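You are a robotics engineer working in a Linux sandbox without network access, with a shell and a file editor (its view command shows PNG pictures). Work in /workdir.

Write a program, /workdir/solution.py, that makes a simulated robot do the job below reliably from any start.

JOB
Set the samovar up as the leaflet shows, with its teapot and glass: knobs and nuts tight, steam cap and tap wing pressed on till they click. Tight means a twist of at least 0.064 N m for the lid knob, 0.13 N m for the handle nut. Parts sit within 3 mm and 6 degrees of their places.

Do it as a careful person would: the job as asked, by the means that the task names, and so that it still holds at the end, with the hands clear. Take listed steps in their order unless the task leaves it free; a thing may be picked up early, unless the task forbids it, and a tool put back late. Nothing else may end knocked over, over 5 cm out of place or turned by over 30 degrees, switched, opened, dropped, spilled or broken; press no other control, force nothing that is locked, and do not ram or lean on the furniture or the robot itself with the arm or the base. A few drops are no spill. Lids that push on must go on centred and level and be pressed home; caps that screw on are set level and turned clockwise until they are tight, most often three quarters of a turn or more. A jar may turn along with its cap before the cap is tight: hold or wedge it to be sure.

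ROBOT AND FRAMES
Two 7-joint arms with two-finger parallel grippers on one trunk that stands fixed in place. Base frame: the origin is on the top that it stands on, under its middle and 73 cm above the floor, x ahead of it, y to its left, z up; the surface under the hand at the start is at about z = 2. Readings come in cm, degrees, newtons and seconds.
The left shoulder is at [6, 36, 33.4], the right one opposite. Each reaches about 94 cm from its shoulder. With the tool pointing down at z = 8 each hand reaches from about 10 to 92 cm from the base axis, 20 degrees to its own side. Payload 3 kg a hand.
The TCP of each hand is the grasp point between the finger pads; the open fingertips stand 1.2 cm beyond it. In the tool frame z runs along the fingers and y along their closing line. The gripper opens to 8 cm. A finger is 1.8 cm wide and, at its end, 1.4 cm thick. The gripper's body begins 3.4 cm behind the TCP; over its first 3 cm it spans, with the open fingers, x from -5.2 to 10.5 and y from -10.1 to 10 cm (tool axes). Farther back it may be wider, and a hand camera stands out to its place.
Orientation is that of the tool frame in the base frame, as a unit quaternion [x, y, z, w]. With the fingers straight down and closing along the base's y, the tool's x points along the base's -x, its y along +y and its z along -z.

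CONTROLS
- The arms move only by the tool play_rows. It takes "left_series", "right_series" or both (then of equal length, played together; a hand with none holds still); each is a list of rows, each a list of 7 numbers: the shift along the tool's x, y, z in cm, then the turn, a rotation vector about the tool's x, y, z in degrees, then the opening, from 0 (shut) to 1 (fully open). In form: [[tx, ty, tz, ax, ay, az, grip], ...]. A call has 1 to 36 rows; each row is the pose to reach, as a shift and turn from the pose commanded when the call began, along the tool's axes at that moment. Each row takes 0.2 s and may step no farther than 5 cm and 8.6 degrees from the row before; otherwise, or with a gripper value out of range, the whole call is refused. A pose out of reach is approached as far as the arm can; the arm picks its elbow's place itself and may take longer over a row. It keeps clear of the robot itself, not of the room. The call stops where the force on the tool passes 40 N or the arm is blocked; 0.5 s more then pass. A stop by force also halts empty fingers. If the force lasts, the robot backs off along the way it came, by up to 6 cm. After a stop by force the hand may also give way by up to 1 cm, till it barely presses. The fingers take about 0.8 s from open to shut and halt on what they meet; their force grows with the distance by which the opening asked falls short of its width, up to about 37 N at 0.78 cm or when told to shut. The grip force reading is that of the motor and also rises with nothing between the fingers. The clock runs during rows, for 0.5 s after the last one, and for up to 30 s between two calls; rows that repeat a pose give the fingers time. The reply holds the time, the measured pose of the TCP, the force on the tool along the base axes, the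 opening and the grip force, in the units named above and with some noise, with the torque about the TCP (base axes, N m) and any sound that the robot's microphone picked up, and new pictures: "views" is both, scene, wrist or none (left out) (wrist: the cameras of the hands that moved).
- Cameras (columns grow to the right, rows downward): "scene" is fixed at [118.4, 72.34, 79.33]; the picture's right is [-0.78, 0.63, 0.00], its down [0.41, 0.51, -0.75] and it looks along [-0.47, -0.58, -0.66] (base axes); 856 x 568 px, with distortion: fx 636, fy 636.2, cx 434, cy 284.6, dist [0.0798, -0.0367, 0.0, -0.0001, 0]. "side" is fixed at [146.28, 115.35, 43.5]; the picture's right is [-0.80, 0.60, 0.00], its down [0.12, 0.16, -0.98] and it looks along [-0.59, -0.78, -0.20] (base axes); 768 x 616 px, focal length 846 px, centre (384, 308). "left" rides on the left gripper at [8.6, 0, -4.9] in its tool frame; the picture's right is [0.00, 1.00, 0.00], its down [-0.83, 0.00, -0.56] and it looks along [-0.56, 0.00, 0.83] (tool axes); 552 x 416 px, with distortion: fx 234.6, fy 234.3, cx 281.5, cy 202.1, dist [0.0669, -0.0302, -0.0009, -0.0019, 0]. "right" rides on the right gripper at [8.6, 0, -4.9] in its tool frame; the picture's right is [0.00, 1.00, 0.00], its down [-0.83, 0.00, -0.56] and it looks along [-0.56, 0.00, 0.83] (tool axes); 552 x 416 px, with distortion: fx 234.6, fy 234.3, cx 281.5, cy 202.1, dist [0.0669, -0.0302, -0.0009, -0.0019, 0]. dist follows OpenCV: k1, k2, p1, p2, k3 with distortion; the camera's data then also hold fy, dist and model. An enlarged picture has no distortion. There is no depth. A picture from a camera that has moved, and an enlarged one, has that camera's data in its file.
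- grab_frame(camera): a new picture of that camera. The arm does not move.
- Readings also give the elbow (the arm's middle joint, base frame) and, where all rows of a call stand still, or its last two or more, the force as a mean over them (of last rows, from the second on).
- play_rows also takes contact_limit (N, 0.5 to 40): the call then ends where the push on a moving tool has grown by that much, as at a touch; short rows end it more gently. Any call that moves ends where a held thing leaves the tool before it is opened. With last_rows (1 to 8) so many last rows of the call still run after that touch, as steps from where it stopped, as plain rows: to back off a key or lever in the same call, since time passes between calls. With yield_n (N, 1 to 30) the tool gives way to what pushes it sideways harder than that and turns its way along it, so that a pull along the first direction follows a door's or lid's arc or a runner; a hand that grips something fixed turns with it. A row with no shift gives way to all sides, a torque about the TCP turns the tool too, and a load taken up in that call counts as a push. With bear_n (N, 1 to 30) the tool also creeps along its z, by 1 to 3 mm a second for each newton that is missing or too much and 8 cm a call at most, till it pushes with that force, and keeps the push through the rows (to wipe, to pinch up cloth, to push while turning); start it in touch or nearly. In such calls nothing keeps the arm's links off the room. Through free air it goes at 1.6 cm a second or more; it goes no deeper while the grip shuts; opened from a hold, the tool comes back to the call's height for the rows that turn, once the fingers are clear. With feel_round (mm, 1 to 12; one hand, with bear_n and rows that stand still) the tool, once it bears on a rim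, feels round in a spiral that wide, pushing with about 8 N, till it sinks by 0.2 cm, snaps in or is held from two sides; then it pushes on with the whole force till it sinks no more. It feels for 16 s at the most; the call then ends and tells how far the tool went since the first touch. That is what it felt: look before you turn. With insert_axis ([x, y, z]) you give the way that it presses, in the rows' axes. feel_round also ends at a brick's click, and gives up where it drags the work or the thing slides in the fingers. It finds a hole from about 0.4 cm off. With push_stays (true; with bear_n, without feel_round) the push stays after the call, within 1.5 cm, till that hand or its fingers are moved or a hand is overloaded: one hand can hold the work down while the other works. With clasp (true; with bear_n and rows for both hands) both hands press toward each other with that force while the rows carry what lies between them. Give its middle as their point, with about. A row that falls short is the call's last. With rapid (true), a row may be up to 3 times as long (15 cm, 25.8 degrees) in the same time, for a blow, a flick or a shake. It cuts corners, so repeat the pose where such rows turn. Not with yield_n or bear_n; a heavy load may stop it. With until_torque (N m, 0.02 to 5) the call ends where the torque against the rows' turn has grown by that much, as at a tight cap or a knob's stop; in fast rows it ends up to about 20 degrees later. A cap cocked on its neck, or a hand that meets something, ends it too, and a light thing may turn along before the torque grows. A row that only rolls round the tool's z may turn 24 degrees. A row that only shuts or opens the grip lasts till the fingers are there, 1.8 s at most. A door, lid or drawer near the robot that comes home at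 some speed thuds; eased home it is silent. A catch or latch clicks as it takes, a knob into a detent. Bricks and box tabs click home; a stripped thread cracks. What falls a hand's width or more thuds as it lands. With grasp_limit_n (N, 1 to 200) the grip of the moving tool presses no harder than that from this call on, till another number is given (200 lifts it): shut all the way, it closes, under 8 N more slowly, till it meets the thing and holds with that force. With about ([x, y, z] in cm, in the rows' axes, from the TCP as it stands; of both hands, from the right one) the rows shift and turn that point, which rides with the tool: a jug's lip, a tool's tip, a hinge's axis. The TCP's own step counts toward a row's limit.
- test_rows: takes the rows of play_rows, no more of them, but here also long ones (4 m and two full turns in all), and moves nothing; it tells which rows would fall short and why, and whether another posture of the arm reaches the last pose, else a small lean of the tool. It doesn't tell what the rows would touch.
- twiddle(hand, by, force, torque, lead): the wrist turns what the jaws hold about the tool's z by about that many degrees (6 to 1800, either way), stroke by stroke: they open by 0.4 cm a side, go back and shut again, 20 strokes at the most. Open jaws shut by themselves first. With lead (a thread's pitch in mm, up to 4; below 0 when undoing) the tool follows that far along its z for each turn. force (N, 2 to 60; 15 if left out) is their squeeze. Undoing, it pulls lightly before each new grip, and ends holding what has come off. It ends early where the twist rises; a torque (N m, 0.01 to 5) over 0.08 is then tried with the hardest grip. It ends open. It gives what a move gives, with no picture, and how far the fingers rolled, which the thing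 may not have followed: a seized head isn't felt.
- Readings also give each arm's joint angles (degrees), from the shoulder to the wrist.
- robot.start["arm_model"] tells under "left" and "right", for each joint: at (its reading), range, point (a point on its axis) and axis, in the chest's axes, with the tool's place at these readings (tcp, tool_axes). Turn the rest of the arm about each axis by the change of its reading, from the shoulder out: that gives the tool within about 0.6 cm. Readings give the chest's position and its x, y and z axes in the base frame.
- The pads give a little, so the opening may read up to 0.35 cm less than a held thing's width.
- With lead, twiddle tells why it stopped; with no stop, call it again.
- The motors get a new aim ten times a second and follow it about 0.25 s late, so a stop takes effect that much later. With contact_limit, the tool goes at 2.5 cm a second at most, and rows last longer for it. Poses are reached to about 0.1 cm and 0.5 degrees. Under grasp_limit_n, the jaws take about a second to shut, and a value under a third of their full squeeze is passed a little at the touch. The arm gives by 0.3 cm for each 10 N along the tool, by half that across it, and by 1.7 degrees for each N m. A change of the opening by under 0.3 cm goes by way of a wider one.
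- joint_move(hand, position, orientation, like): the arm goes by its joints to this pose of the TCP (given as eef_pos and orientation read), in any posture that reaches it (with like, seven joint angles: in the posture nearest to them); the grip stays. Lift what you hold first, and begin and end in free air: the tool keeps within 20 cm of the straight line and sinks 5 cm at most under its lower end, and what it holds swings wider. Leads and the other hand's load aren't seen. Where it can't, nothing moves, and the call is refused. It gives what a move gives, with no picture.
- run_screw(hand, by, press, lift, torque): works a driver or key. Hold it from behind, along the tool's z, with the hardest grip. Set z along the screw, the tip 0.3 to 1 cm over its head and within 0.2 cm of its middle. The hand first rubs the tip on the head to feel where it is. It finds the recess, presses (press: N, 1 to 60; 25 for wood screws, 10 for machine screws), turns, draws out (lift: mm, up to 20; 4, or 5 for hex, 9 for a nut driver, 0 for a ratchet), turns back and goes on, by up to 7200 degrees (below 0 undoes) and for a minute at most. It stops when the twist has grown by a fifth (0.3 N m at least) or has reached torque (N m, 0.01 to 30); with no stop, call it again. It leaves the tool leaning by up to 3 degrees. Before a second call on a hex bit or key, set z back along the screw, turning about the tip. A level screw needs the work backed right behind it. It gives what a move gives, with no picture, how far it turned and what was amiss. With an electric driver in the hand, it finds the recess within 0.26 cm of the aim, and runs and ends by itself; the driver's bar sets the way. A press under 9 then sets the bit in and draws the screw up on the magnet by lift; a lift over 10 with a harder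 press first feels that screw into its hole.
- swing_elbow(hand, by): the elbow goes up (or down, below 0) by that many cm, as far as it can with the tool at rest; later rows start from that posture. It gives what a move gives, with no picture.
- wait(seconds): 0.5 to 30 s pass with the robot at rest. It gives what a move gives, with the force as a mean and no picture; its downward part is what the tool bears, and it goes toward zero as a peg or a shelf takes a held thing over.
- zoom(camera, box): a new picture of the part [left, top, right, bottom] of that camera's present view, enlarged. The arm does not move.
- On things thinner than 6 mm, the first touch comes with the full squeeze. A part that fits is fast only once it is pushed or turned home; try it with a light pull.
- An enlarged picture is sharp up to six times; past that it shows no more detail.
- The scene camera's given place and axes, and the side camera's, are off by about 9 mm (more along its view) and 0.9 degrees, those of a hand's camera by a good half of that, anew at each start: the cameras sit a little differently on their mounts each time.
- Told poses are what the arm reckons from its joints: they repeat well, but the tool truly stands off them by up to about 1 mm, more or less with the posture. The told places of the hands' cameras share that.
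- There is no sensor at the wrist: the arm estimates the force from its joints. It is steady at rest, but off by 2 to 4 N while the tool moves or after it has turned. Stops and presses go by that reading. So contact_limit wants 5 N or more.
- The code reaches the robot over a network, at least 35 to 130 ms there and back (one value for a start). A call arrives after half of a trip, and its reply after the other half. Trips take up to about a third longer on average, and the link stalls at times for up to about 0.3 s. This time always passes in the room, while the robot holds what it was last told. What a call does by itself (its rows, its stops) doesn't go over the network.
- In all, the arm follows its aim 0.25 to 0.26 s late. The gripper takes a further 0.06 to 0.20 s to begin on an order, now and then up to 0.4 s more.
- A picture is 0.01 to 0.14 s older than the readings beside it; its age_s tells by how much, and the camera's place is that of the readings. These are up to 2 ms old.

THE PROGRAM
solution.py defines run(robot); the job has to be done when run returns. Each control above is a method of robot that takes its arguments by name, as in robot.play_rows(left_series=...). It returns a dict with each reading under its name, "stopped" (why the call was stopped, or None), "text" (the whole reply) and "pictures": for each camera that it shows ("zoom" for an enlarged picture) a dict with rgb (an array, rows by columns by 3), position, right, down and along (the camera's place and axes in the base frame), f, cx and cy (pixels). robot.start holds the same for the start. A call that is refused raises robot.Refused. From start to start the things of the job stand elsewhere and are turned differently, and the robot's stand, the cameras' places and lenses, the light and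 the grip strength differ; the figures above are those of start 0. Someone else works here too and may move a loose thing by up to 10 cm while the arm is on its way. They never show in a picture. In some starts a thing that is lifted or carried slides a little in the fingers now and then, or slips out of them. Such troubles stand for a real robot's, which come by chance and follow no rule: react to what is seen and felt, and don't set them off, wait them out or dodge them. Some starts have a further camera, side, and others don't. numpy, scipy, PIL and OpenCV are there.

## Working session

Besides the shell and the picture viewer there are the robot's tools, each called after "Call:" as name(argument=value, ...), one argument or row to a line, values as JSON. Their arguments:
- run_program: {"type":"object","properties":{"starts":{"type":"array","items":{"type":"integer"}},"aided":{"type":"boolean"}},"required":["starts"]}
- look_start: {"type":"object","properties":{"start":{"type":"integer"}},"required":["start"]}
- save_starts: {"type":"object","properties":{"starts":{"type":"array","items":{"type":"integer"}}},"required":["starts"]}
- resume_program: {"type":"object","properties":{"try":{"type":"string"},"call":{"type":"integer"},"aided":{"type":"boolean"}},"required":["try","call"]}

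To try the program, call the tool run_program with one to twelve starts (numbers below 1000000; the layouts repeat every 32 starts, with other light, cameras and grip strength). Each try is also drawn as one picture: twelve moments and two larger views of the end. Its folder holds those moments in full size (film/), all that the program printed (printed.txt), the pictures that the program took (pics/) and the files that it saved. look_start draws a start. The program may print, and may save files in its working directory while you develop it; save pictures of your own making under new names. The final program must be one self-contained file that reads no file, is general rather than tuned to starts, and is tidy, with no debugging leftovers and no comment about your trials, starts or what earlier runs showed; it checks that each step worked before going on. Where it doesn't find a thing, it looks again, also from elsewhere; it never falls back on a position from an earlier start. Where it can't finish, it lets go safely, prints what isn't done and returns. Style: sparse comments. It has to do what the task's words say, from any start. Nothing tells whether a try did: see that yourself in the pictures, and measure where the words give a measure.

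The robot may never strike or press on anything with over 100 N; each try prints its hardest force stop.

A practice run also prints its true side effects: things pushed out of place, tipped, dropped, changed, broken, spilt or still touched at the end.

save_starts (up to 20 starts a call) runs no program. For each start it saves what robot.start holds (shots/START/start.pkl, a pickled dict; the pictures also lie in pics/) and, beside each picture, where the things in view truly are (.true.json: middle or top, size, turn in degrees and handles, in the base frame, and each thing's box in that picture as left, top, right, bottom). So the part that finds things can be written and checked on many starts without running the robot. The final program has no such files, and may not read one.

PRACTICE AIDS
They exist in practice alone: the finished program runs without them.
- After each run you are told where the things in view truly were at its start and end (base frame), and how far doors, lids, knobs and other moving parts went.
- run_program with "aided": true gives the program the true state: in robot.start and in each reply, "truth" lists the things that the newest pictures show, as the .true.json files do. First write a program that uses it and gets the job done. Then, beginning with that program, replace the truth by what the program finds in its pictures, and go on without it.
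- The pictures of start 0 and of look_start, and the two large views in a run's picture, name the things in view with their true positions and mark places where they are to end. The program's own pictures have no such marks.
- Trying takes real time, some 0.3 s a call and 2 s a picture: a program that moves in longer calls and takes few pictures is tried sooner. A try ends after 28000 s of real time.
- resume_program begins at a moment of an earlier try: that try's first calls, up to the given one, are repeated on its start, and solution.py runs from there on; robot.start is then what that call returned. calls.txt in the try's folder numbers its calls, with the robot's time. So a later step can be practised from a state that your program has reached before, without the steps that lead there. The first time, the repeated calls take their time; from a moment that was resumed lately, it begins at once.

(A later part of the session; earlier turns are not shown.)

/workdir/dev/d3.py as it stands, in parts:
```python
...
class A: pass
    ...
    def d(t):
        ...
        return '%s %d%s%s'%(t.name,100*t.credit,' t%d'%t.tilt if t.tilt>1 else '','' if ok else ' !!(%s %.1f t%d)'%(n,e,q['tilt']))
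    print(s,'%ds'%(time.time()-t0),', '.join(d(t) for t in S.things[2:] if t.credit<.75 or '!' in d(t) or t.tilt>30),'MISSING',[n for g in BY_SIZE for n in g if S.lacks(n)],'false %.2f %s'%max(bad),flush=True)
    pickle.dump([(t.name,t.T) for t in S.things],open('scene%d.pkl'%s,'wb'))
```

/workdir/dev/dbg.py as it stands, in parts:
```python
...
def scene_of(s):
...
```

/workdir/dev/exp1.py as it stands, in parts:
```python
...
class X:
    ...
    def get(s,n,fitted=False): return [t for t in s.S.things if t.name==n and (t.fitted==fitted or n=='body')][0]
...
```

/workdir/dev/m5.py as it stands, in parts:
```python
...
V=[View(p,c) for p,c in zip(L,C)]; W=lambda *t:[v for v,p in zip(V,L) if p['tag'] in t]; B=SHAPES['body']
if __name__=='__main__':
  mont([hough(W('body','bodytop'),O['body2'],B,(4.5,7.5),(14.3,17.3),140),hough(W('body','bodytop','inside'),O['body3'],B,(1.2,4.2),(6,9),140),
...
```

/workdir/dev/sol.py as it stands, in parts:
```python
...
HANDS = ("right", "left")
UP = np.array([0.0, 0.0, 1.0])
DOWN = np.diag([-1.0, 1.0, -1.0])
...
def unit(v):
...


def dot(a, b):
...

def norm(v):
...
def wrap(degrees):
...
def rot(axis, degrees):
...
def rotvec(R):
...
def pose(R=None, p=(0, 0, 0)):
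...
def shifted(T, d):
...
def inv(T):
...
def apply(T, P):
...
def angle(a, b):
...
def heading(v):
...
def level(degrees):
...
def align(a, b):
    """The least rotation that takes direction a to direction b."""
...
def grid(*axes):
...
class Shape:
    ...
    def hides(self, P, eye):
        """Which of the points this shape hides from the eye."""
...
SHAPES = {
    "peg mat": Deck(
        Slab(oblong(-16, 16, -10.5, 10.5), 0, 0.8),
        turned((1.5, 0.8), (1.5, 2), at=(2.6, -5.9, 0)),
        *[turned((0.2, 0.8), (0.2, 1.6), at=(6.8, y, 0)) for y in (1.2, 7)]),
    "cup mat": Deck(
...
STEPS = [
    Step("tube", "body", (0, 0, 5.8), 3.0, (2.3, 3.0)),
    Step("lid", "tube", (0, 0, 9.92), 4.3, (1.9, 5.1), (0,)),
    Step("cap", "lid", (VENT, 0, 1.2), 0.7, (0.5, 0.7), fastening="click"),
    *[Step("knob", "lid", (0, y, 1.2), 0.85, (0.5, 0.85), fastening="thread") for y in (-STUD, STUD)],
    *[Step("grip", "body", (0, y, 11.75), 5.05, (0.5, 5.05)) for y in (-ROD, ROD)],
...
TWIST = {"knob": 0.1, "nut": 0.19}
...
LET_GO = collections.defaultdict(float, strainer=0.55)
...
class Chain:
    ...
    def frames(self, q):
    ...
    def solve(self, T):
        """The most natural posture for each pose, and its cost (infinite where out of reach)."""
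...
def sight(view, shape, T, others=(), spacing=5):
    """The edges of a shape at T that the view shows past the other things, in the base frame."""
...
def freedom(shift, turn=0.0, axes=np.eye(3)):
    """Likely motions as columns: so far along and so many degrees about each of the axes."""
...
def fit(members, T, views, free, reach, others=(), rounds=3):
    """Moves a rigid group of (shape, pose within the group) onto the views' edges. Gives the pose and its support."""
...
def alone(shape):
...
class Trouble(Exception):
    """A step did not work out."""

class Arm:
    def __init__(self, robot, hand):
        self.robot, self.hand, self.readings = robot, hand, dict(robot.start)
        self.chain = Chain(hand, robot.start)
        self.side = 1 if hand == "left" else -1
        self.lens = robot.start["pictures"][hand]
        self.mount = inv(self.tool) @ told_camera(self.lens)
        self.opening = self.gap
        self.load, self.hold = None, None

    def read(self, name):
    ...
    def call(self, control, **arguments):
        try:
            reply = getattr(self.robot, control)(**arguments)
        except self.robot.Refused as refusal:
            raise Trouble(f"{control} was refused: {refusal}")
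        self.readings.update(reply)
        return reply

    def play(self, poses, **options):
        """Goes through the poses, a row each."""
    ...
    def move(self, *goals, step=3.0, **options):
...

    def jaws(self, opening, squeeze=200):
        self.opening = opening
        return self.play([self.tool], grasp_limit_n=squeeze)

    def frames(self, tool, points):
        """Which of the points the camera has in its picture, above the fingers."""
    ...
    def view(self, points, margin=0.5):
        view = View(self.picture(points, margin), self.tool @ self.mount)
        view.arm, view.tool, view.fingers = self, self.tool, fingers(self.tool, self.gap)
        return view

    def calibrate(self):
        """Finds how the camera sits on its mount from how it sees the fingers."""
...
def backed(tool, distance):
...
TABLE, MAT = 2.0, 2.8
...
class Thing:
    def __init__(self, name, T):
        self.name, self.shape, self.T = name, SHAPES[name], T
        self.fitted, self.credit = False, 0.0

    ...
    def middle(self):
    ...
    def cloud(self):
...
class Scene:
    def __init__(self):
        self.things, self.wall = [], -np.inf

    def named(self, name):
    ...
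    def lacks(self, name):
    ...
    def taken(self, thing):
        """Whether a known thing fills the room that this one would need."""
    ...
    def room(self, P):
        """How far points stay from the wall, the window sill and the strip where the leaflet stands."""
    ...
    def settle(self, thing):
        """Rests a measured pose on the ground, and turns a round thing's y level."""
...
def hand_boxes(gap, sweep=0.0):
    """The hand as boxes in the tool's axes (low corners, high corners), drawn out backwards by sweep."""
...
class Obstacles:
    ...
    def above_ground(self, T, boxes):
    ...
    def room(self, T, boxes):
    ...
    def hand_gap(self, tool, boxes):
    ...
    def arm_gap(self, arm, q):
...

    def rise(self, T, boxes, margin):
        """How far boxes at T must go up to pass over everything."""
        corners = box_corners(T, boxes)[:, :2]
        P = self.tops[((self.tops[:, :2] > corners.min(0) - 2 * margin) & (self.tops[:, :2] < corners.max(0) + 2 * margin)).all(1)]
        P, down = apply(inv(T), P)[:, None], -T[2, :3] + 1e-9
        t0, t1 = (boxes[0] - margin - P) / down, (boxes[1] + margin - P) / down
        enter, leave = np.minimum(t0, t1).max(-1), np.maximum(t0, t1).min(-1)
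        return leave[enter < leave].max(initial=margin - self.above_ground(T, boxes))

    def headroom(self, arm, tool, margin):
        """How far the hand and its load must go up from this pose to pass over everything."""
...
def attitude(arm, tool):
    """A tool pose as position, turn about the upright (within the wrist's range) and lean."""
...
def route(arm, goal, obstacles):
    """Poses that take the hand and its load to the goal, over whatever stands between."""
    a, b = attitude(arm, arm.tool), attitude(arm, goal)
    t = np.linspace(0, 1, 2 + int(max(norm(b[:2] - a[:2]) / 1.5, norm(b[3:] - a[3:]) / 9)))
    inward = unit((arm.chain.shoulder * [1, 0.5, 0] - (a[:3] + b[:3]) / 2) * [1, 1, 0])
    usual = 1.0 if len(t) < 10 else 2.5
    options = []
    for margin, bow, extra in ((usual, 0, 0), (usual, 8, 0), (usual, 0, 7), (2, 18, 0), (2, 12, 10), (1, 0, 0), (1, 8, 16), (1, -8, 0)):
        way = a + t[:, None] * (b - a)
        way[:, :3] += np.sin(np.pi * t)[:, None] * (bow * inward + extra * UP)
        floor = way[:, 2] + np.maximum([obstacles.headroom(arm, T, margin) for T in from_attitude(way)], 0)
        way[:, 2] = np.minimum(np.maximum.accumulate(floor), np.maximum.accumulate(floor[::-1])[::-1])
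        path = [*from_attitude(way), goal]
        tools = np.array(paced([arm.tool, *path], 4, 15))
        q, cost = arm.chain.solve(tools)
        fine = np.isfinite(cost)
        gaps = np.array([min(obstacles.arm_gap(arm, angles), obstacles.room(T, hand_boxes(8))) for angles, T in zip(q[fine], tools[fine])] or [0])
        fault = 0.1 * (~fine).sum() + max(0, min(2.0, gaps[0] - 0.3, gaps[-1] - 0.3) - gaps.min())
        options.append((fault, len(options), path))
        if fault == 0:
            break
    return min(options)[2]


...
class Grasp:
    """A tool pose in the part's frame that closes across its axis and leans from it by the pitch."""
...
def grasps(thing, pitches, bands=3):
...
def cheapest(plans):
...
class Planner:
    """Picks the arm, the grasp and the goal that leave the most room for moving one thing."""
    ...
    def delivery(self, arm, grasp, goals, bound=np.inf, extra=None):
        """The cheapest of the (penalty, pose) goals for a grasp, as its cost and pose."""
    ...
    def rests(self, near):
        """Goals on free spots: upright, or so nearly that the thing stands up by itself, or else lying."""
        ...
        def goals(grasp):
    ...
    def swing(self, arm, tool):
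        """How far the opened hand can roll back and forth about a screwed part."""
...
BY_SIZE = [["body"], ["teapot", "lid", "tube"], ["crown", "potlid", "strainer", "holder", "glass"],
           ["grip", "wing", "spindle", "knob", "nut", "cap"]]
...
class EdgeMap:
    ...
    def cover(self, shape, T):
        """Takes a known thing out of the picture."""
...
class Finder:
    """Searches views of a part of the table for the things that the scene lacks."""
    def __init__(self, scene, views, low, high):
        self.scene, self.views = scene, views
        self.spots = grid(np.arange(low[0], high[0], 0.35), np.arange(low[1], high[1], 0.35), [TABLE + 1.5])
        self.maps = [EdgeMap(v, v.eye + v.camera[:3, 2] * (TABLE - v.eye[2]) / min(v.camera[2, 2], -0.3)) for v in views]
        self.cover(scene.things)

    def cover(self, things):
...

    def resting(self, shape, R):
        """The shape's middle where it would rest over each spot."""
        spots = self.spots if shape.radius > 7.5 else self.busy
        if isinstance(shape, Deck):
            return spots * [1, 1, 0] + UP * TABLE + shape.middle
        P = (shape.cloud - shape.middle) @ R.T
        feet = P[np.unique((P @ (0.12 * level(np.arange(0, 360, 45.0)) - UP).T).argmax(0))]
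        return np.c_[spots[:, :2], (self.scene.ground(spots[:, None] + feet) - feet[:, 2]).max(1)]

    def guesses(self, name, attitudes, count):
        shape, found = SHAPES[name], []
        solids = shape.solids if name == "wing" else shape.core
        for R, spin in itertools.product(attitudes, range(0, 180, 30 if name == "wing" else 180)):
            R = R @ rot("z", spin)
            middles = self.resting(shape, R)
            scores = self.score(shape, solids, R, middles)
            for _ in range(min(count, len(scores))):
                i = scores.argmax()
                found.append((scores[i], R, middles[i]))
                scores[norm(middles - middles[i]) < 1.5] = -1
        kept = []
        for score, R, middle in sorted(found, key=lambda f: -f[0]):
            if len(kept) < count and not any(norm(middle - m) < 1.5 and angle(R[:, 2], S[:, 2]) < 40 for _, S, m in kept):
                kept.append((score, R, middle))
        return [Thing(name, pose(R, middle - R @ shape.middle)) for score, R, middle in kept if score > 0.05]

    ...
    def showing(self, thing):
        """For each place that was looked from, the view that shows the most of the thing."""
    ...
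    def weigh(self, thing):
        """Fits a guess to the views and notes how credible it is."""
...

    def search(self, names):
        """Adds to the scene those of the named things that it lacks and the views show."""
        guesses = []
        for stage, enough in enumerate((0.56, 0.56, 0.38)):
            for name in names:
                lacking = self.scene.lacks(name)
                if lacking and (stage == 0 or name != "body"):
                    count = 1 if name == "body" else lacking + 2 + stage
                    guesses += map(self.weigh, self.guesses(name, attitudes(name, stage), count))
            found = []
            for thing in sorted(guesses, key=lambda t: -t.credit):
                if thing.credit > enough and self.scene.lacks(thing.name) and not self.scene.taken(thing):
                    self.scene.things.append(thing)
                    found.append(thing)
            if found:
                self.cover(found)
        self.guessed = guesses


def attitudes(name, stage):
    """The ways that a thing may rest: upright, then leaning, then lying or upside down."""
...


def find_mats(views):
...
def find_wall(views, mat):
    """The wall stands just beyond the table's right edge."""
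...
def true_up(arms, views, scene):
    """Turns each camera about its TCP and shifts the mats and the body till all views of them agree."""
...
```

```bash
cd /workdir && python - <<'E'
p='src/i_find.py'; s=open(p).read()
s=s.replace('''    def resting(self, shape, R):
        """The shape's middle where it would rest over each spot."""
        spots = self.spots if shape.radius > 7.5 else self.busy
''','''    def resting(self, shape, R, spots):
        """The shape's middle where it would rest over each spot."""
''')
s=s.replace('''    def guesses(self, name, attitudes, count):
        shape, found = SHAPES[name], []
''','''    def guesses(self, name, stage, spots, count):
        shape, found = SHAPES[name], []
''').replace("itertools.product(attitudes, range(0, 180","itertools.product(attitudes(name, stage), range(0, 180").replace("self.resting(shape, R)","self.resting(shape, R, spots)")
s=s.replace("return [Thing(name, pose(R, middle - R @ shape.middle)) for score, R, middle in kept if score > 0.05]","return [self.weigh(Thing(name, pose(R, middle - R @ shape.middle))) for score, R, middle in kept if score > 0.05]")
a=s.index('    def search'); b=s.index('def attitudes')
s=s[:a]+'''    def second_thoughts(self, thing):
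        """The most credible of all the ways that the thing could rest in about its place."""
        spots = self.spots[norm(self.spots[:, :2] - thing.middle[:2]) < 1.5]
        rivals = [g for stage in (1, 2) if thing.credit < 0.75 and thing.loose for g in self.guesses(thing.name, stage, spots, stage)]
        return max([thing, *rivals], key=lambda t: t.credit - 0.02 * (t is not thing))

    def search(self, names):
        """Adds to the scene those of the named things that it lacks and the views show."""
        guesses = []
        for stage, enough in enumerate((0.38,) if names == ["body"] else (0.6, 0.6, 0.47)):
            for name in filter(self.scene.lacks, names):
                count = 1 if name == "body" else self.scene.lacks(name) + 2 + stage
                guesses += self.guesses(name, stage, self.spots if SHAPES[name].radius > 7.5 else self.busy, count)
            found = []
            for thing in sorted(guesses, key=lambda t: -t.credit):
                if thing.credit > enough and self.scene.lacks(thing.name) and not self.scene.taken(thing):
                    found.append(self.second_thoughts(thing))
                    self.scene.things.append(found[-1])
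            if found:
                self.cover(found)
        self.hints += [t for t in guesses if self.scene.lacks(t.name) and t.credit > 0.25 and not self.scene.taken(t)]


'''+s[b:]
s=s.replace("self.scene, self.views = scene, views\n","self.scene, self.hints = scene, []\n")
open(p,'w').write(s)

p='src/f_arm.py'; s=open(p).read()
s=s.replace("self.load, self.hold = None, None","self.load, self.hold, self.clicks = None, None, 0")
s=s.replace("        self.readings.update(reply)\n","""        self.readings.update(reply)
        self.clicks += any(sound in str(reply.get("heard")) for sound in ("snap", "click"))
        dbg_call(self, control, arguments, reply)  #DBG
""")
s=s.replace('''        return view
''','''        dbg_view(view)  #DBG
        return view
''')
s=s.replace('''    def jaws(self, opening, squeeze=200):
        self.opening = opening
        return self.play([self.tool], grasp_limit_n=squeeze)
''','''    def reach(self, *goals, step=3.0):
        """Moves through free air, and makes sure of arriving."""
        for path in (goals, goals[-1:], goals[-1:]):
            stop = self.move(*path, step=step)["stopped"]
            if stop:
                raise Trouble(f"the {self.hand} arm was stopped: {stop}")
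            miss = inv(goals[-1]) @ self.tool
            if norm(miss[:3, 3]) < 0.4 and norm(rotvec(miss[:3, :3])) < 1.5:
                return
            note("short", vec(miss), self.read("joint angles"))  #DBG
        self.call("joint_move", hand=self.hand, position=goals[-1][:3, 3].tolist(), like=self.chain.solve(goals[-1])[0].tolist(),
                  orientation=Rotation.from_matrix(goals[-1][:3, :3]).as_quat().tolist())

    def jaws(self, opening, squeeze=200):
        self.opening = opening
        return self.play([self.tool], grasp_limit_n=squeeze)
''')
open(p,'w').write(s)
E
cat > src/j_cell.py <<'E'
# ---------------------------------------------------------------- moving about and looking

WORKTOP = np.array([[42.0, -60.0], [94.0, 56.0]])


class Cell:
    """Both arms at the table."""

    def __init__(self, robot):
        self.arms = [Arm(robot, hand) for hand in HANDS]
        self.scene, self.sweeps = Scene(), 0

    @property
    def body(self):
        return self.scene.named("body")[0]

    def travel(self, arm, goal):
        arm.reach(*route(arm, goal, self.scene.obstacles(arm.load)), step=3.5 if arm.load else 4.8)

    def park(self, arm):
        rest = pose(DOWN, (42, 7 + 49 * arm.side, 42))
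        if norm(arm.tool[:3, 3] - rest[:3, 3]) > 2:
            self.travel(arm, rest)

    def go(self, arm, goal):
        self.park(self.arms[arm is self.arms[0]])
        self.travel(arm, goal)

    def station(self, eye, points):
        """Brings a hand's camera to the eye point, facing the points. Gives that arm, or None."""
        obstacles, options = self.scene.obstacles(), []
        for arm in self.arms:
            tools = []
            for turn, slant in itertools.product(range(0, 360, 15), (10, 18, 26, 34)):
                R = rot("z", turn) @ DOWN
                R = align(R @ rot("y", -slant) @ UP, unit(points - eye).mean(0)) @ R
                tools.append(pose(R, eye - R @ arm.mount[:3, 3]))
            for tool, q, strain in zip(tools, *arm.chain.solve(np.array(tools))):
                change = attitude(arm, tool) - attitude(arm, arm.tool)
                effort = strain + angle(tool[:3, 2], -UP) / 30 + abs(change[3]) / 400 + norm(change[:3]) / 150
                options.append((effort - arm.side * eye[1] / 25 - 6 * arm.frames(tool, points).mean(), arm, tool, q))
        for cost, arm, tool, q in sorted(options, key=lambda o: o[0]):
            if np.isfinite(cost) and obstacles.headroom(arm, tool, 2) <= 0 and obstacles.leeway(arm, tool, q) > 2:
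                self.go(arm, tool)
                return arm
        return None

    def sweep(self):
        """Views of the whole worktop, each patch from several sides, and from other places each time."""
        size = np.ptp(WORKTOP, axis=0) / [2, 4]
        square = grid([0, 0.5, 1], [0, 0.5, 1])
        patches = [np.c_[WORKTOP[0] + (cell + square) * size, np.full(9, TABLE + 1)] for cell in grid(range(2), range(4))]
        change = self.sweeps % 3
        eyes = [(42 + 5 * change, 15 - 5 * change, 47), (76 + 2 * change, 15 - 4 * change, 44), (76, 40 - 3 * change, 44), (42 + 6 * change, 40, 47)]
        views = []
        for side, (x, y, z) in itertools.product((-1, 1), eyes):
            near = [patch for patch in patches if abs(patch[:, 1].mean() - y * side) < 33]
            arm = self.station(np.array([x, y * side, z + 2 * change]), np.vstack(near))
            views += [arm.view(patch) for patch in near if arm]
        self.sweeps += 1
        return views

    def circle(self, centre, radius):
        """Views of one patch from all round."""
        patch = centre * [1, 1, 0] + UP * MAT + radius * level(np.arange(0, 360, 45.0))
        views = []
        for bearing in (135, 45, -45, -135):
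            eyes = (centre * [1, 1, 0] + out * level(bearing) - [back, 0, 0] + UP * (z + radius)
                    for out, back, z in ((13, 0, 24), (11, 3, 32), (8, 10, 26)))
            arm = next(filter(None, (self.station(eye, patch) for eye in eyes)), None)
            views += [arm.view(patch)] if arm else []
        return views

    def update(self, views, low, high):
        """Checks the loose things within bounds against the views and seeks the missing. Gives doubtful finds."""
        scene = self.scene
        doubted = [t for t in scene.things if t.loose and ((low < t.middle[:2]) & (t.middle[:2] < high)).all()]
        scene.things = [t for t in scene.things if t not in doubted]
        finder = Finder(scene, views, low, high)
        for names in BY_SIZE:
            kept = [t for t in doubted if t.name in names and (len(finder.showing(t)) < 2 or finder.weigh(t).credit > 0.5)]
            scene.things += kept
            finder.cover(kept)
            finder.search(names)
        for thing in scene.things:
            if thing.loose:
                scene.settle(thing)
        dbg_scene(self, doubted)  #DBG
        return sorted(finder.hints, key=lambda t: -t.credit)

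    def survey(self):
        """Finds everything on the table."""
        views, fixed = self.sweep(), Scene()
        fixed.things += find_mats(views)
        Finder(fixed, views, *WORKTOP).search(["body"])
        if len(fixed.things) < 3:
            raise Trouble("the samovar's body or a mat was not found")
        true_up(self.arms, views, fixed)
        for thing in self.scene.things:
            if thing.fitted:
                thing.T = fixed.things[2].T @ inv(self.body.T) @ thing.T
        self.scene.things = fixed.things + [t for t in self.scene.things if t.loose or t.fitted]
        self.scene.wall = wall = find_wall(views, fixed.things[0])
        for hint in self.update(views, (41, wall + 2), (94, wall + 120))[:5]:
            if self.scene.lacks(hint.name):
                self.look_around(hint.middle, hint.shape.radius + 4)

    def look_around(self, centre, radius):
        self.update(self.circle(centre, radius), centre[:2] - radius, centre[:2] + radius)

    def in_sight(self, arm, tool, points, *but):
        """The share of the points that the camera would see from this pose of the hand."""
        eye, seen = apply(tool, arm.mount[:3, 3]), arm.frames(tool, points)
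        for shape, T in self.scene.others(arm.load, *but) + ([(arm.load.shape, tool @ arm.hold)] if arm.load else []):
            seen &= ~shape.hides(apply(inv(T), points), apply(inv(T), eye))
        return seen.mean()

    def vantage(self, arm, hover, points, *but):
        """A pose near the hover pose that sees the points from another side, at best from straight above."""
        obstacles, eye, target = self.scene.obstacles(arm.load), apply(hover, arm.mount[:3, 3]), points.mean(0)
        over = (target - eye) * [1, 1, 0]
        best = (-np.inf, shifted(hover, 3 * UP))
        for shift in (over, 0.6 * over, *(7 * level(heading(over) + np.arange(0, 360, 60.0)))):
            tool = shifted(hover, shift)
            tool = shifted(tool, UP * max(1.5, obstacles.headroom(arm, tool, 1.2)))
            q, strain = arm.chain.solve(tool)
            if np.isfinite(strain) and obstacles.leeway(arm, tool, q) > 1:
                ray = apply(tool, arm.mount[:3, 3]) - target
                merit = min(angle(ray, eye - target), 25) / 10 - angle(ray, UP) / 40 - norm(ray) / 12 - strain
                best = max(best, (merit + 5 * self.in_sight(arm, tool, points, *but), tool), key=lambda option: option[0])
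        return best[1]

    def views_from(self, arm, tools, points, margin):
        views = []
        for tool in tools:
            self.go(arm, tool)
            views.append(arm.view(points, margin))
            views[-1].fingers += [(arm.load.shape, arm.tool @ arm.hold)] if arm.load else []
        return views
E
cat > src/k_job.py <<'E'
# ---------------------------------------------------------------- the job

class Job(Cell):
    def mate(self, step):
        return self.scene.named(step.mate)[0]

    def seat(self, step):
        return pose(self.body.T[:3, :3], apply(self.mate(step).T, step.seat))

    def mouth(self, step):
        return apply(self.seat(step), step.mouth[0] * level(np.arange(0, 360, 30.0)) + UP * (step.mouth[1] + 0.15))

    def misfit(self, thing, step):
        """How far a thing is beside and above its seat, and by how many degrees it leans or is turned."""
        T = inv(self.seat(step)) @ thing.T
        turn = np.abs(wrap(heading(T[:3, 0]) - np.array(step.facings))).min() * bool(thing.shape.trim)
        return norm(T[:2, 3]), T[2, 3], np.hypot(thing.tilt, turn)

    def on_post(self, thing, step):
        beside, above, _ = self.misfit(thing, step)
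        return bool(step.fastening) and beside < 0.3 and above < step.entry - 0.25

    def direct_plan(self, thing, step):
        planner, mouth = Planner(self.scene, self.arms, thing), self.mouth(step)
        seats = shifted(self.seat(step), UP * LET_GO[step.name]) @ pose(rot("z", np.array(step.facings)))
        if step.fastening == "thread" and self.on_post(thing, step):
            seats = [thing.T]
        known = {}

        def extra(arm, tool):
            key = arm.hand, (tool.round(2) + 0).tobytes()
            if key not in known:
                known[key] = 1.5 - 1.5 * self.in_sight(arm, shifted(tool, UP * (step.entry + 2)), mouth, thing)
                if step.fastening == "thread":
                    known[key] += max(300 / max(np.ptp(planner.swing(arm, tool)), 1) - 2.5, 0)
            return known[key]

        pitches = [0] if step.fastening == "thread" else range(-30, 31, 6)
        return planner.best(grasps(thing, pitches, 1), lambda grasp: ((0, seat) for seat in seats), extra)

    def staging_plan(self, thing):
        planner = Planner(self.scene, self.arms, thing)
        pitches = [p for p in np.arange(-180, 181, 7.5) if abs(abs(p) - thing.tilt) < 55]
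        return planner.best(grasps(thing, pitches), planner.rests((thing.middle + self.body.middle) / 2))

    def choose(self, step):
        """The next move for this step, and whether it goes to the seat rather than to a free spot."""
        things = [t for t in self.scene.named(step.name) if t.loose]
        things = [t for t in things if self.misfit(t, step)[0] < 2] or things
        plan = cheapest(self.direct_plan(t, step) for t in things if t.tilt < 25)
        if plan and plan.cost < 12:
            return plan, True
        plan = cheapest(self.staging_plan(t) for t in things)
        neighbours = sorted((t for t in self.scene.things if t.loose and t not in things), key=lambda t: norm(t.middle - things[0].middle))
        plan = plan or cheapest(self.staging_plan(t) for t in neighbours[:1])
        if not plan:
            raise Trouble(f"no hand can get at the {step.name}")
        return plan, False

    def measure(self, thing, views, spread=0.15):
        """Fits a thing's pose to close views. Gives the support in the view that bears it out least."""
        shape, others, spin = alone(thing.shape), self.scene.others(thing), 20 / thing.shape.radius * bool(thing.shape.trim)
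        before = thing.T  #DBG
        thing.T, _ = fit(shape, thing.T, views, freedom(spread, [4, 4, spin], thing.T[:3, :3]), 3.3 * spread, others)
        raw = thing.tilt  #DBG
        self.scene.settle(thing)
        if thing.tilt < 0.1:
            thing.T, _ = fit(shape, thing.T, views, freedom([0.1, 0.1, 0.07], [0, 0, spin / 3]), 0.25, others, 2)
        supports = [fit(shape, thing.T, [view], freedom(0.02), 0.12, others, 1)[1] for view in views]
        note("measure", thing.name, vec(inv(before) @ thing.T), "at", thing.T[:3, 3], "tilt", raw, "sup", np.array(supports), views=views, things=[thing])  #DBG
        return min(filter(None, supports), default=0.0)

    def measure_mate(self, step, views, thing):
        mate = self.mate(step)
        free = freedom([0.15, 0.15, 0.08], [0, 0, 10 / mate.shape.radius * bool(mate.shape.trim)])
        T, support = fit(alone(mate.shape), mate.T, views, free, 0.5, self.scene.others(mate, thing))
        note("mate", mate.name, apply(T, step.seat) - apply(mate.T, step.seat), vec(inv(mate.T) @ T)[5], "sup", support, views=views, things=[Thing(mate.name, T)])  #DBG
        if support > 0.25:
            mate.T = T
        return support > 0.25

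    def measure_hold(self, arm):
        """Corrects where the load sits in the fingers, across the camera's line of sight."""
        thing = arm.load
        thing.T = arm.tool @ arm.hold
        view = arm.view(thing.cloud, 0.6)
        free = freedom([0.15, 0.05, 0.15], [1, 3, 2 * bool(thing.shape.trim)], arm.tool[:3, :3])
        T, support = fit(alone(thing.shape), thing.T, [view], free, 0.5, self.scene.others(thing))
        ray = unit(thing.middle - view.eye)
        T = shifted(T, ray * dot(thing.middle - apply(T, thing.shape.middle), ray))
        note("hold", vec(inv(arm.tool) @ T @ inv(arm.hold)), "gap", arm.gap, "sup", support, views=[view], things=[Thing(thing.name, T)])  #DBG
        if support < 0.25:
            raise Trouble(f"the {thing.name} has shifted in the fingers")
        arm.hold = inv(arm.tool) @ T

    def take(self, plan):
        """Looks at the thing closely and grips it. Gives False where what it saw calls for another plan."""
        _, thing, arm, grasp, _ = plan
        arm.opening = grasp.opening
        standoff = np.clip(2.5 - apply(inv(grasp.tool), thing.shape.cloud)[:, 2].min(), 4, 6)
        hover = backed(thing.T @ grasp.tool, standoff)
        views = self.views_from(arm, [self.vantage(arm, hover, thing.cloud[::40], thing), hover], thing.cloud, 0.8)
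        if self.measure(thing, views) < 0.3:
            raise Trouble(f"the {thing.name} is not where it was")
        planner, tool = Planner(self.scene, self.arms, thing), thing.T @ grasp.tool
        boxes = hand_boxes(grasp.opening - 0.3, standoff)
        sunk = max(0.07 - planner.obstacles.above_ground(tool, boxes), 0)
        tool = shifted(tool, UP * sunk)
        if sunk > 0.2 or planner.obstacles.hand_gap(tool, boxes) < 0.05:
            note("replan", sunk)  #DBG
            return False
        arm.reach(backed(tool, standoff - 0.5))
        for _ in range(3):
            if not arm.move(tool, step=0.5, contact_limit=9)["stopped"]:
                break
        if norm(arm.tool[:3, 3] - tool[:3, 3]) > 0.3:
            raise Trouble(f"the fingers were held up on their way to the {thing.name}")
        arm.jaws(0, 20 if thing.name == "glass" else 200)
        note("took", vec(inv(tool) @ arm.tool), "sunk", sunk, "gap", arm.gap - grasp.width, "f", arm.force)  #DBG
        if not -0.45 < arm.gap - grasp.width < 0.25:
            raise Trouble(f"the fingers missed the {thing.name}")
        hold = inv(arm.tool) @ thing.T
        arm.load, arm.hold = thing, shifted(hold, [0, -apply(hold, grasp.tool[:3, 3])[1], 0])
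        return True

    def lift(self, arm):
        raised = shifted(arm.tool, 1.5 * UP)
        arm.reach(raised, backed(raised, 3), step=1.2)

    def lower(self, arm, goal, beyond):
        """Lets the load down onto the goal till it bears. Gives how far above the goal it stays."""
        for _ in range(4):
            before = arm.tool[2, 3]
            stop = arm.move(shifted(goal, -beyond * UP) @ inv(arm.hold), step=0.2, contact_limit=6)["stopped"]
            note("lower", vec(inv(goal) @ arm.tool @ arm.hold), "f", arm.force, "gap", arm.gap, bool(stop))  #DBG
            if stop and "left the tool" in stop:
                raise Trouble(f"the {arm.load.name} slipped out")
            above = (arm.tool @ arm.hold)[2, 3] - goal[2, 3]
            if not stop or above < 0.1 or before - arm.tool[2, 3] < 0.1:
                break
        return above

    def let_go(self, arm, rise=4.0):
        arm.load.T, arm.load = arm.tool @ arm.hold, None
        if arm.opening == 0:
            arm.jaws(arm.gap + 0.9)
        arm.reach(shifted(arm.tool, rise * UP), step=1.5)

    def set_down(self, arm, goal):
        thing = arm.load
        self.go(arm, shifted(goal, 2 * UP) @ inv(arm.hold))
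        arm.reach(shifted(goal, 0.9 * UP) @ inv(arm.hold))
        self.lower(arm, goal, 0.15)
        self.let_go(arm)
        if thing.tilt < 30:
            thing.turn(align(thing.T[:3, 2], UP))
        self.scene.settle(thing)

    def insert(self, arm, step, spin):
        """Brings the load over its mate, measures both and lets it down onto its seat."""
        thing, slack = arm.load, 0.5 if step.fastening else 0.25
        for trial in range(3):
            hover = shifted(self.seat(step) @ spin, UP * (step.entry + 2)) @ inv(arm.hold)
            mouth = self.mouth(step)
            if not self.measure_mate(step, self.views_from(arm, [self.vantage(arm, hover, mouth), hover], mouth, 1.2), thing):
                raise Moved(f"the {step.mate} is not where it was")
            self.measure_hold(arm)
            goal = shifted(self.seat(step) @ spin, UP * LET_GO[step.name])
            for height in (1.2, 0.5):
                arm.reach(shifted(self.seat(step) @ spin, UP * (step.entry + height)) @ inv(arm.hold))
            above = self.lower(arm, goal, 0 if LET_GO[step.name] else 0.35)
            if above > max(slack, step.entry - 0.5 - LET_GO[step.name]):
                down = (arm.tool[:3, :3].T @ -UP).round(4).tolist()
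                arm.play([arm.tool] * 2, bear_n=8, feel_round=3, insert_axis=down)
                above = self.lower(arm, pose(goal[:3, :3], (*(arm.tool @ arm.hold)[:2, 3], goal[2, 3])), 0 if LET_GO[step.name] else 0.35)
            if above < slack:
                return
            arm.reach(shifted(arm.tool, UP * (step.entry + 2 - above)), step=1)
        raise Trouble(f"the {step.name} does not go onto the {step.mate}")

    def press(self, arm, clicks):
        for force in (15, 22, 30):
            if arm.clicks > clicks:
                break
            arm.move(shifted(arm.tool, -1.3 * UP), step=0.1, contact_limit=force)
            note("press", force, arm.tool[:3, 3], arm.force)  #DBG
        return arm.clicks > clicks

    def tighten(self, arm, step):
        """Turns the load down its thread, stroke by stroke within the hand's room, till the twist holds twice."""
        start, rest = arm.tool, max((arm.tool @ arm.hold)[2, 3] - self.seat(step)[2, 3], 0.2)
        low, high = Planner(self.scene, self.arms, arm.load).swing(arm, shifted(start, -rest * UP))
        at, turned, stops = 0.0, 0.0, 0
        while turned < 2200:
            if high - at >= 10:
                reply = arm.call("twiddle", hand=arm.hand, by=min(high - at, 165), force=20, torque=TWIST[step.name], lead=0.8)
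                turned += max(reply.get("fingers rolled", 0), 10)
                stop = reply["stopped"] or ""
                stops = stops + 1 if "torque asked for" in stop else 0
                if stops == 2 or "nothing" in stop:
                    break
            elif at == low:
                break
            arm.opening, at = 2.7, low
            now = rotvec(start[:3, :3].T @ arm.tool[:3, :3])[2]
            arm.reach(*(start @ pose(rot("z", np.linspace(now, low, 4)), UP * min(turned / 360 * 0.08, rest))))
        note("tighten", low, high, "rest", rest, "turned", turned, stops)  #DBG
        arm.opening = 2.7
        return stops == 2

    def verify(self, arm, thing, step):
        """Whether the part is seen on its seat."""
        seat = self.seat(step)
        thing.T = pose(align(thing.T[:3, 2], UP) @ thing.T[:3, :3], seat[:3, 3])
        views = [arm.view(thing.cloud, 1.2)]
        views += self.views_from(arm, [self.vantage(arm, arm.tool, thing.cloud[::40], thing)], thing.cloud, 1.2)
        support = self.measure(thing, views)
        self.measure_mate(step, views, None)
        beside, above, turned = self.misfit(thing, step)
        note("VERIFY", step.name, np.array([beside, above, turned]))  #DBG
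        if support < 0.25:
            raise Trouble(f"the {step.name} is not on the {step.mate}")
        return beside < 0.25 and abs(above) < 0.25 and turned < 4.5

    def fit_part(self, plan, step):
        arm, thing, clicks = plan.arm, plan.thing, plan.arm.clicks
        spin = pose(self.seat(step)[:3, :3].T @ plan.goal[:3, :3])
        if not self.on_post(thing, step):
            self.lift(arm)
            self.insert(arm, step, spin)
        elif thing.shape.trim:
            arm.reach(pose(plan.goal[:3, :3], thing.T[:3, 3]) @ inv(arm.hold))
        if step.fastening == "click":
            thing.fast = thing.fast or self.press(arm, clicks)
        elif step.fastening == "thread":
            thing.fast = self.tighten(arm, step)
        self.let_go(arm)
        thing.fitted = self.verify(arm, thing, step) and (thing.fast or not step.fastening)
        return thing.fitted

    def free_hand(self, arm):
        """Puts down whatever the hand still holds, and lifts the hand clear."""
        arm.call("wait", seconds=1.0)
        if arm.load and arm.opening == 0 and arm.gap > 0.15:
            self.lift(arm)
            arm.load.T, tool = arm.tool @ arm.hold, inv(arm.hold)
            grasp = Grasp(tool, arm.gap + 0.1, np.degrees(np.arctan2(tool[2, 0], -tool[2, 2])), 0)
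            planner = Planner(self.scene, self.arms, arm.load)
            _, goal = planner.delivery(arm, grasp, planner.rests(arm.load.middle))
            if goal is None:
                raise Trouble(f"there is no room to put the {arm.load.name} down")
            return self.set_down(arm, goal)
        if arm.load:
            arm.load.T, arm.load = arm.tool @ arm.hold, None
        arm.jaws(min(arm.gap + 0.9, 8))
        arm.move(backed(arm.tool, 4), step=1.5)

    def install(self, step):
        for _ in range(12):
            if not any(t.loose for t in self.scene.named(step.name)):
                if self.sweeps > 6:
                    raise Trouble(f"the {step.name} was not found")
                self.survey()
                continue
            plan, final = self.choose(step)
            dbg_plan(plan, final)  #DBG
            try:
                if not self.take(plan):
                    continue
                if not final:
                    self.lift(plan.arm)
                    self.set_down(plan.arm, plan.goal)
                elif self.fit_part(plan, step):
                    return
            except Trouble as trouble:
                print(f"{trouble}; looking again")
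                self.free_hand(plan.arm)
                if isinstance(trouble, Moved):
                    self.survey()
                else:
                    self.look_around(plan.thing.middle, 15)
        raise Trouble(f"the {step.name} could not be fitted")


def run(robot):
    job, left = Job(robot), list(STEPS)
    job, left = dbg_start(robot, job, left)  #DBG
    try:
        if not job.sweeps:  #DBG
            job.prepare()
        while left:
            dbg_step(job, left)  #DBG
            job.install(left[0])
            left.pop(0)
    except Trouble as trouble:
        print(f"Stopped: {trouble}. Not done: {', '.join(step.name for step in left)}.")
    for arm in job.arms:
        job.park(arm)
    dbg_end(job)  #DBG
E
python - <<'E'
p='/workdir/src/k_job.py'; s=open(p).read()
s=s.replace('''    def install(''','''    def prepare(self):
        for arm in self.arms:
            if not arm.calibrate():
                self.park(arm)
                arm.calibrate()
        self.survey()

    def install(''')
open(p,'w').write(s)
p='/workdir/src/f_arm.py'; s=open(p).read()
s=s.replace('''class Arm:''','''class Moved(Trouble):
    """The samovar no longer stands where it was measured."""


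class Arm:''')
open(p,'w').write(s)
p='/workdir/src/g_scene.py'; s=open(p).read()
s=s.replace("self.fitted, self.credit = False, 0.0","self.fitted, self.fast, self.credit = False, False, 0.0")
s=s.replace('''    def rise(''','''    def leeway(self, arm, tool, q):
        return min(self.arm_gap(arm, q), self.room(tool, hand_boxes(8)))

    def rise(''')
s=s.replace("self.things, self.wall = [], -np.inf","self.things, self.wall = [], -55.0")
open(p,'w').write(s)
p='/workdir/src/h_plan.py'; s=open(p).read()
s=s.replace("[min(obstacles.arm_gap(arm, angles), obstacles.room(T, hand_boxes(8))) for angles, T in zip(q[fine], tools[fine])]","[obstacles.leeway(arm, tool, angles) for tool, angles in zip(tools[fine], q[fine])]")
open(p,'w').write(s)
E
cat > dev/hooks.py <<'E'
# debugging hooks, appended to the source in practice builds
import os,pickle,time,sys
np.set_printoptions(precision=2,suppress=True,linewidth=200); cv2.setNumThreads(1)
G=dict(calls=0,views=0,clock=0,job=None,quiet=False,stop=None,resume=None)
def vec(T): return np.r_[T[:3,3],rotvec(T[:3,:3])]
def _f(a): return '%.2f'%a if isinstance(a,float) else '['+' '.join('%.2f'%x for x in a)+']' if isinstance(a,np.ndarray) else str(a)
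def note(*a,views=(),things=()):
    if G['quiet']: return
    open('log.txt','a').write('%d|%d '%(G['calls'],G['clock'])+' '.join(map(_f,a))+(' v%s'%','.join(str(v.index) for v in views) if views else '')+'\n')
    for v in views: pickle.dump(('things',v.index,[(t.name,t.T) for t in things]),open('views.pkl','ab'))
def dbg_view(v):
    v.index=G['views']; G['views']+=1; j=G['job']
    pickle.dump(('view',v.index,dict(png=cv2.imencode('.jpg',v.rgb,[1,97])[1],f=v.f,cx=v.centre[0]+.5,cy=v.centre[1]+.5,camera=v.camera,tool=v.tool,hand=v.arm.hand,fingers=[f[1] for f in v.fingers],tag=str(v.index),things=[],call=G['calls'],
        scene=[(t.name,v.tool@v.arm.hold if t is v.arm.load else t.T) for t in j.scene.things])),open('views.pkl','ab'))
def dbg_call(arm,control,args,r):
    G['calls']+=1; G['clock']=r.get('clock',G['clock']); st=r.get('stopped')
    if r.get('heard') or (st and 'as much as was asked' not in st) or 'feel_round' in args or control=='joint_move':
        x=' '.join(l for l in r['text'].split('\n') if not l.startswith(('clock','left_','right_','chest','right joints','left joints','stops so')))
        note('  !',control,arm.tool[:3,3],x[:260] if 'feel_round' in args else '%s %s %s'%(r.get('heard'),st,r.get('fingers rolled','')))
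def dbg_scene(job,old):
    note('SCENE',', '.join('%s %d (%.0f,%.0f)%s'%(t.name,100*t.credit,*t.middle[:2],' t%d'%t.tilt if t.tilt>1 else '') for t in job.scene.things if not getattr(t,'told',0)),'LACKS',[n for g in BY_SIZE for n in g if job.scene.lacks(n)],'cpu',time.process_time())
    for t in job.scene.things: t.told=1
def dbg_plan(p,final):
    note('PLAN',p.thing.name,'seat' if final else 'stage '+_f(p.goal[:3,3])+' t%d'%angle(p.goal[:3,2],UP),p.arm.hand,'cost',p.cost,'pitch',int(p.grasp.pitch),'w',p.grasp.width,'yaw',int(attitude(p.arm,p.thing.T@p.grasp.tool)[3]),int(attitude(p.arm,p.goal@p.grasp.tool)[3]),'cpu',int(time.process_time()))
class _P(pickle.Pickler):
    def persistent_id(s,o): return 'robot' if o is G['robot'] else next((n for n in SHAPES if SHAPES[n] is o),None) if isinstance(o,Shape) else None
class _U(pickle.Unpickler):
    def persistent_load(s,n): return G['robot'] if n=='robot' else SHAPES[n]
    def find_class(s,m,n): return globals()[n] if m in('sol','dbg') else super().find_class(m,n)
def dbg_start(robot,job,left):
    G['robot']=robot
    if robot.start['clock']>0:
        job,n,G['calls']=_U(open(G['resume'],'rb')).load(); left=STEPS[-n:]
        for a in job.arms: a.readings.update(robot.start)
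    G['job']=job; return job,left
def dbg_step(job,left):
    job.arms[0].call('wait',seconds=.5); k=len(STEPS)-len(left); note('==== STEP',k,left[0].name)
    _P(open('state%d.pkl'%k,'wb')).dump((job,len(left),G['calls']))
    if G['stop'] is not None and k>=G['stop'] or os.path.exists('STOP') or os.path.exists('/workdir/STOP'): raise SystemError('stop')
def dbg_end(job): note('END cpu',time.process_time())
_print=print
def print(*a,**k):
    if G['job']: note('PRINT',*a)
    _print(*a,**k)
E
cat > dev/build.py <<'E'
import glob,re,sys
def raw(): return '\n\n'.join(open(f).read() for f in sorted(glob.glob('/workdir/src/*.py')))
def source(): return raw()+'\n\n'+open('/workdir/dev/hooks.py').read()
def final():
    s=raw().replace('        if not job.sweeps:  #DBG\n    ','')
    return ''.join(l for l in s.splitlines(True) if not l.rstrip().endswith('#DBG'))
if __name__=='__main__':
    if sys.argv[1:]==['final']: open('/workdir/solution.py','w').write(final())
    else:
        open('/workdir/dev/frozen/sol.py','w').write(source())
        open('/workdir/solution.py','w').write("import sys; sys.path.insert(0,'/workdir/dev/frozen')\nfrom sol import *\nG.update(%s)\n"%','.join(sys.argv[1:]))
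E
mkdir -p dev/frozen; cd dev; echo "G['quiet']=True" >> dbg.py
cat > p1.py <<'E'
# mock planning over saved scenes
from dbg import *
class R:
    Refused=KeyError
for s in map(int,sys.argv[1:]):
    r=R(); r.start=start(s); J=Job(r); J.scene=scene_of(s); J.scene.wall=J.scene.things[0].T[1,3]-32.3; out=[]; T0=time.time()
    for step in STEPS:
        if not any(t.loose for t in J.scene.named(step.name)): out.append('NO '+step.name); continue
        for k in range(5):
            t0=time.time()
            try: p,final=J.choose(step)
            except Trouble as e: out.append('FAIL %s %s'%(step.name,[(t.middle.round(1),int(t.tilt)) for t in J.scene.named(step.name) if t.loose])); t=[t for t in J.scene.named(step.name) if t.loose][0]; t.T=J.seat(step)@pose(rot('z',step.facings[0])); t.fitted=True; break
            dt=time.time()-t0
            if not final or p.cost>5 or dt>3: out.append('%s%s %s%.1f p%d%s'%(p.thing.name,'' if final else ' STAGE(%d>%d)'%(p.thing.tilt,angle(p.goal[:3,2],UP)+.5),p.arm.hand[0],p.cost,p.grasp.pitch,' %ds'%dt if dt>3 else ''))
            p.thing.T=shifted(p.goal,-UP*LET_GO[step.name]*final)
            if final: p.thing.fitted=True; break
            if p.thing.tilt<30: p.thing.turn(align(p.thing.T[:3,2],UP))
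            J.scene.settle(p.thing)
        else: out.append('LOOP'); t=[t for t in J.scene.named(step.name) if t.loose][0]; t.T=J.seat(step)@pose(rot('z',step.facings[0])); t.fitted=True
    print(s,'%ds'%(time.time()-T0),'; '.join(out),flush=True)
E
sed -i 's/; bad+=.*$//; s/,.false %.2f %s.%max(bad)//; s/t.credit<.75/t.credit<.6/; s/; print(\*\[vec.*$//' d3.py
(python d3.py 4 16 15 2 9; python p1.py 2 3 4 7 9 10) > o1 2>&1 & (python d3.py 27 7 29; python p1.py 22 24 27 29 15 16) > o2 2>&1; wait; cat o1 o2
```

```text
4 25s nut 75 t89 !!(nut 0.4 t90) MISSING []
16 19s nut 81 t88 MISSING []
15 29s body 54, glass 78 t83, nut 76 t88 MISSING []
2 21s knob 84 t92 MISSING []
9 39s tube 66 t90, knob 56 MISSING []
2 25s knob STAGE(92>6) r13.7 p60; nut STAGE(0>0) r2.0 p-7; nut STAGE(0>12) l10.2 p-30; spindle l4.5 p-18 3s; wing STAGE(0>0) l2.8 p-7; wing STAGE(0>0) r1.9 p7; wing STAGE(0>0) r1.9 p7; wing STAGE(0>0) r1.9 p7; wing STAGE(0>0) r1.9 p7; LOOP
3 40s cap r7.7 p30; potlid STAGE(0>0) l3.0 p-15; grip STAGE(89>90) r15.3 p-105; grip STAGE(0>0) r1.9 p0; wing STAGE(0>0) l3.8 p0; nut STAGE(0>0) r2.1 p0; LOOP; grip STAGE(90>90) l14.1 p-82; grip STAGE(90>90) l14.2 p-82; grip STAGE(90>90) l14.2 p-82; grip STAGE(90>90) l14.2 p-82; grip STAGE(90>90) l14.2 p-82; LOOP; spindle l3.8 p12 12s; wing STAGE(0>0) l1.7 p0; wing STAGE(0>0) l1.7 p0; wing STAGE(0>0) l1.7 p0; wing STAGE(0>0) l1.7 p0; wing STAGE(0>0) l1.7 p0; LOOP
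4 39s potlid STAGE(0>0) l2.9 p-7; wing STAGE(0>0) l2.0 p0; strainer STAGE(0>0) l2.2 p0; strainer STAGE(0>0) r1.5 p0; strainer STAGE(0>0) r1.5 p0; LOOP; strainer STAGE(0>0) r1.5 p0; strainer STAGE(0>0) r1.5 p0; strainer STAGE(0>0) r1.5 p0; strainer STAGE(0>0) r1.5 p0; strainer STAGE(0>0) r1.5 p0; LOOP; spindle l3.4 p12 5s; wing STAGE(0>0) l1.6 p0; wing STAGE(0>0) l1.6 p0; wing STAGE(0>0) l1.6 p0; wing STAGE(0>0) l1.6 p0; wing STAGE(0>0) l1.6 p0; LOOP
7 28s nut STAGE(88>90) r15.2 p-97; nut STAGE(90>12) r7.8 p60; spindle l3.4 p12 5s; wing STAGE(0>0) r8.0 p45; wing STAGE(0>0) r1.6 p0; wing STAGE(0>0) r1.5 p0; wing STAGE(0>0) r1.5 p0; wing STAGE(0>0) r1.5 p0; LOOP; holder STAGE(0>0) l3.3 p-22
9 39s tube STAGE(90>90) r17.6 p105; tube STAGE(90>0) l6.0 p60; cap STAGE(0>0) r13.9 p-30; cap l2.7 p0 3s; grip r4.2 p-6 8s; spindle l3.3 p12 4s; wing STAGE(0>0) l3.4 p-15; wing STAGE(0>0) r1.5 p0; wing STAGE(0>0) r1.5 p0; wing STAGE(0>0) r1.5 p0; wing STAGE(0>0) r1.5 p0; LOOP
10 53s tube STAGE(89>90) r15.2 p-97; tube STAGE(90>0) l5.6 p-60; cap r4.1 p-12 3s; knob STAGE(0>0) r2.4 p-15; grip r6.2 p-30 4s; grip STAGE(0>0) r6.4 p45; nut STAGE(0>0) r1.8 p0; nut STAGE(0>0) r1.7 p0; strainer STAGE(80>90) l16.6 p105; glass STAGE(0>0) l1.8 p0; potlid STAGE(0>0) l1.6 p0; potlid STAGE(0>0) r1.8 p0; potlid STAGE(0>0) r1.5 p0; LOOP; spindle r3.4 p12 10s; wing STAGE(0>0) l1.6 p0; wing STAGE(0>0) l1.6 p0; wing STAGE(0>0) l1.6 p0; wing STAGE(0>0) l1.6 p0; wing STAGE(0>0) l1.6 p0; LOOP; strainer STAGE(90>90) l14.2 p-82; strainer STAGE(90>12) l11.1 p-60; holder STAGE(21>0) l3.6 p-37
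27 52s body 58, nut 83 t88, grip 98 t90 MISSING ['wing']
7 27s nut 66 t88 MISSING []
29 35s glass 81 t87 MISSING []
22 31s knob STAGE(89>90) r16.9 p112; knob STAGE(90>6) r6.1 p60; grip r2.3 p-6 4s; grip r2.8 p-6 4s; nut r5.8 p0; spindle l11.2 p-24; wing STAGE(0>0) l4.0 p-7; wing STAGE(0>0) l1.8 p0; wing STAGE(0>0) l1.7 p0; wing STAGE(0>0) l1.7 p0; wing STAGE(0>0) l1.7 p0; LOOP
24 116s cap r4.3 p18 7s; grip STAGE(90>0) r8.6 p60; nut STAGE(0>0) r2.3 p-7; nut STAGE(0>0) r1.7 p0; spindle STAGE(0>0) l1.5 p0 14s; spindle STAGE(0>0) l1.5 p0 12s; spindle STAGE(0>0) l1.5 p0 12s; spindle STAGE(0>0) l1.5 p0 11s; spindle STAGE(0>0) l1.5 p0 11s; LOOP; wing STAGE(0>0) l3.7 p-15; wing STAGE(0>0) l1.6 p0; wing STAGE(0>0) l1.6 p0; wing STAGE(0>0) l1.6 p0; wing STAGE(0>0) l1.6 p0; LOOP; holder STAGE(12>0) l2.2 p-7; holder STAGE(0>0) l1.5 p0 3s; holder STAGE(0>0) l1.5 p0 3s; holder STAGE(0>0) l1.5 p0 3s; holder STAGE(0>0) l1.5 p0 3s; LOOP; glass STAGE(87>90) l16.1 p97; glass STAGE(90>12) l10.0 p67; glass l5.9 p30 4s
27 19s knob r6.5 p0; knob STAGE(0>0) r2.8 p-15; grip STAGE(90>0) r6.6 p60; nut STAGE(88>90) r16.9 p-75; nut STAGE(90>12) r7.2 p60; spindle l3.4 p12 4s; NO wing
29 30s grip r1.9 p0 3s; grip r2.7 p12 3s; nut STAGE(0>0) r9.3 p52; spindle l3.3 p12 5s; wing STAGE(0>0) l3.9 p15; wing STAGE(0>0) l1.9 p0; wing STAGE(0>0) l1.8 p0; wing STAGE(0>0) l1.8 p0; wing STAGE(0>0) l1.8 p0; LOOP; glass STAGE(87>12) l8.7 p-75
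15 37s knob r5.1 p0; nut STAGE(88>18) r13.8 p75; spindle l3.7 p12 5s; wing STAGE(0>6) l5.7 p30 4s; wing STAGE(0>0) l1.7 p0; wing STAGE(0>0) l1.7 p0; wing STAGE(0>0) l1.7 p0; wing STAGE(0>0) l1.7 p0; LOOP; glass STAGE(83>12) l9.7 p67; glass STAGE(0>0) l1.5 p0; glass STAGE(0>0) l1.5 p0; glass STAGE(0>0) l1.5 p0; glass STAGE(0>0) l1.5 p0; LOOP
16 32s cap r3.2 p0 4s; knob r4.2 p0 3s; knob r5.3 p0; grip l2.8 p-12 3s; nut STAGE(88>90) r15.4 p-90; nut STAGE(89>12) l8.0 p52; spindle l3.2 p12 6s; wing STAGE(0>0) l1.8 p0; wing STAGE(0>0) l1.5 p0; wing STAGE(0>0) l1.5 p0; wing STAGE(0>0) l1.5 p0; wing STAGE(0>0) l1.5 p0; LOOP; holder STAGE(18>0) l4.3 p-30
```

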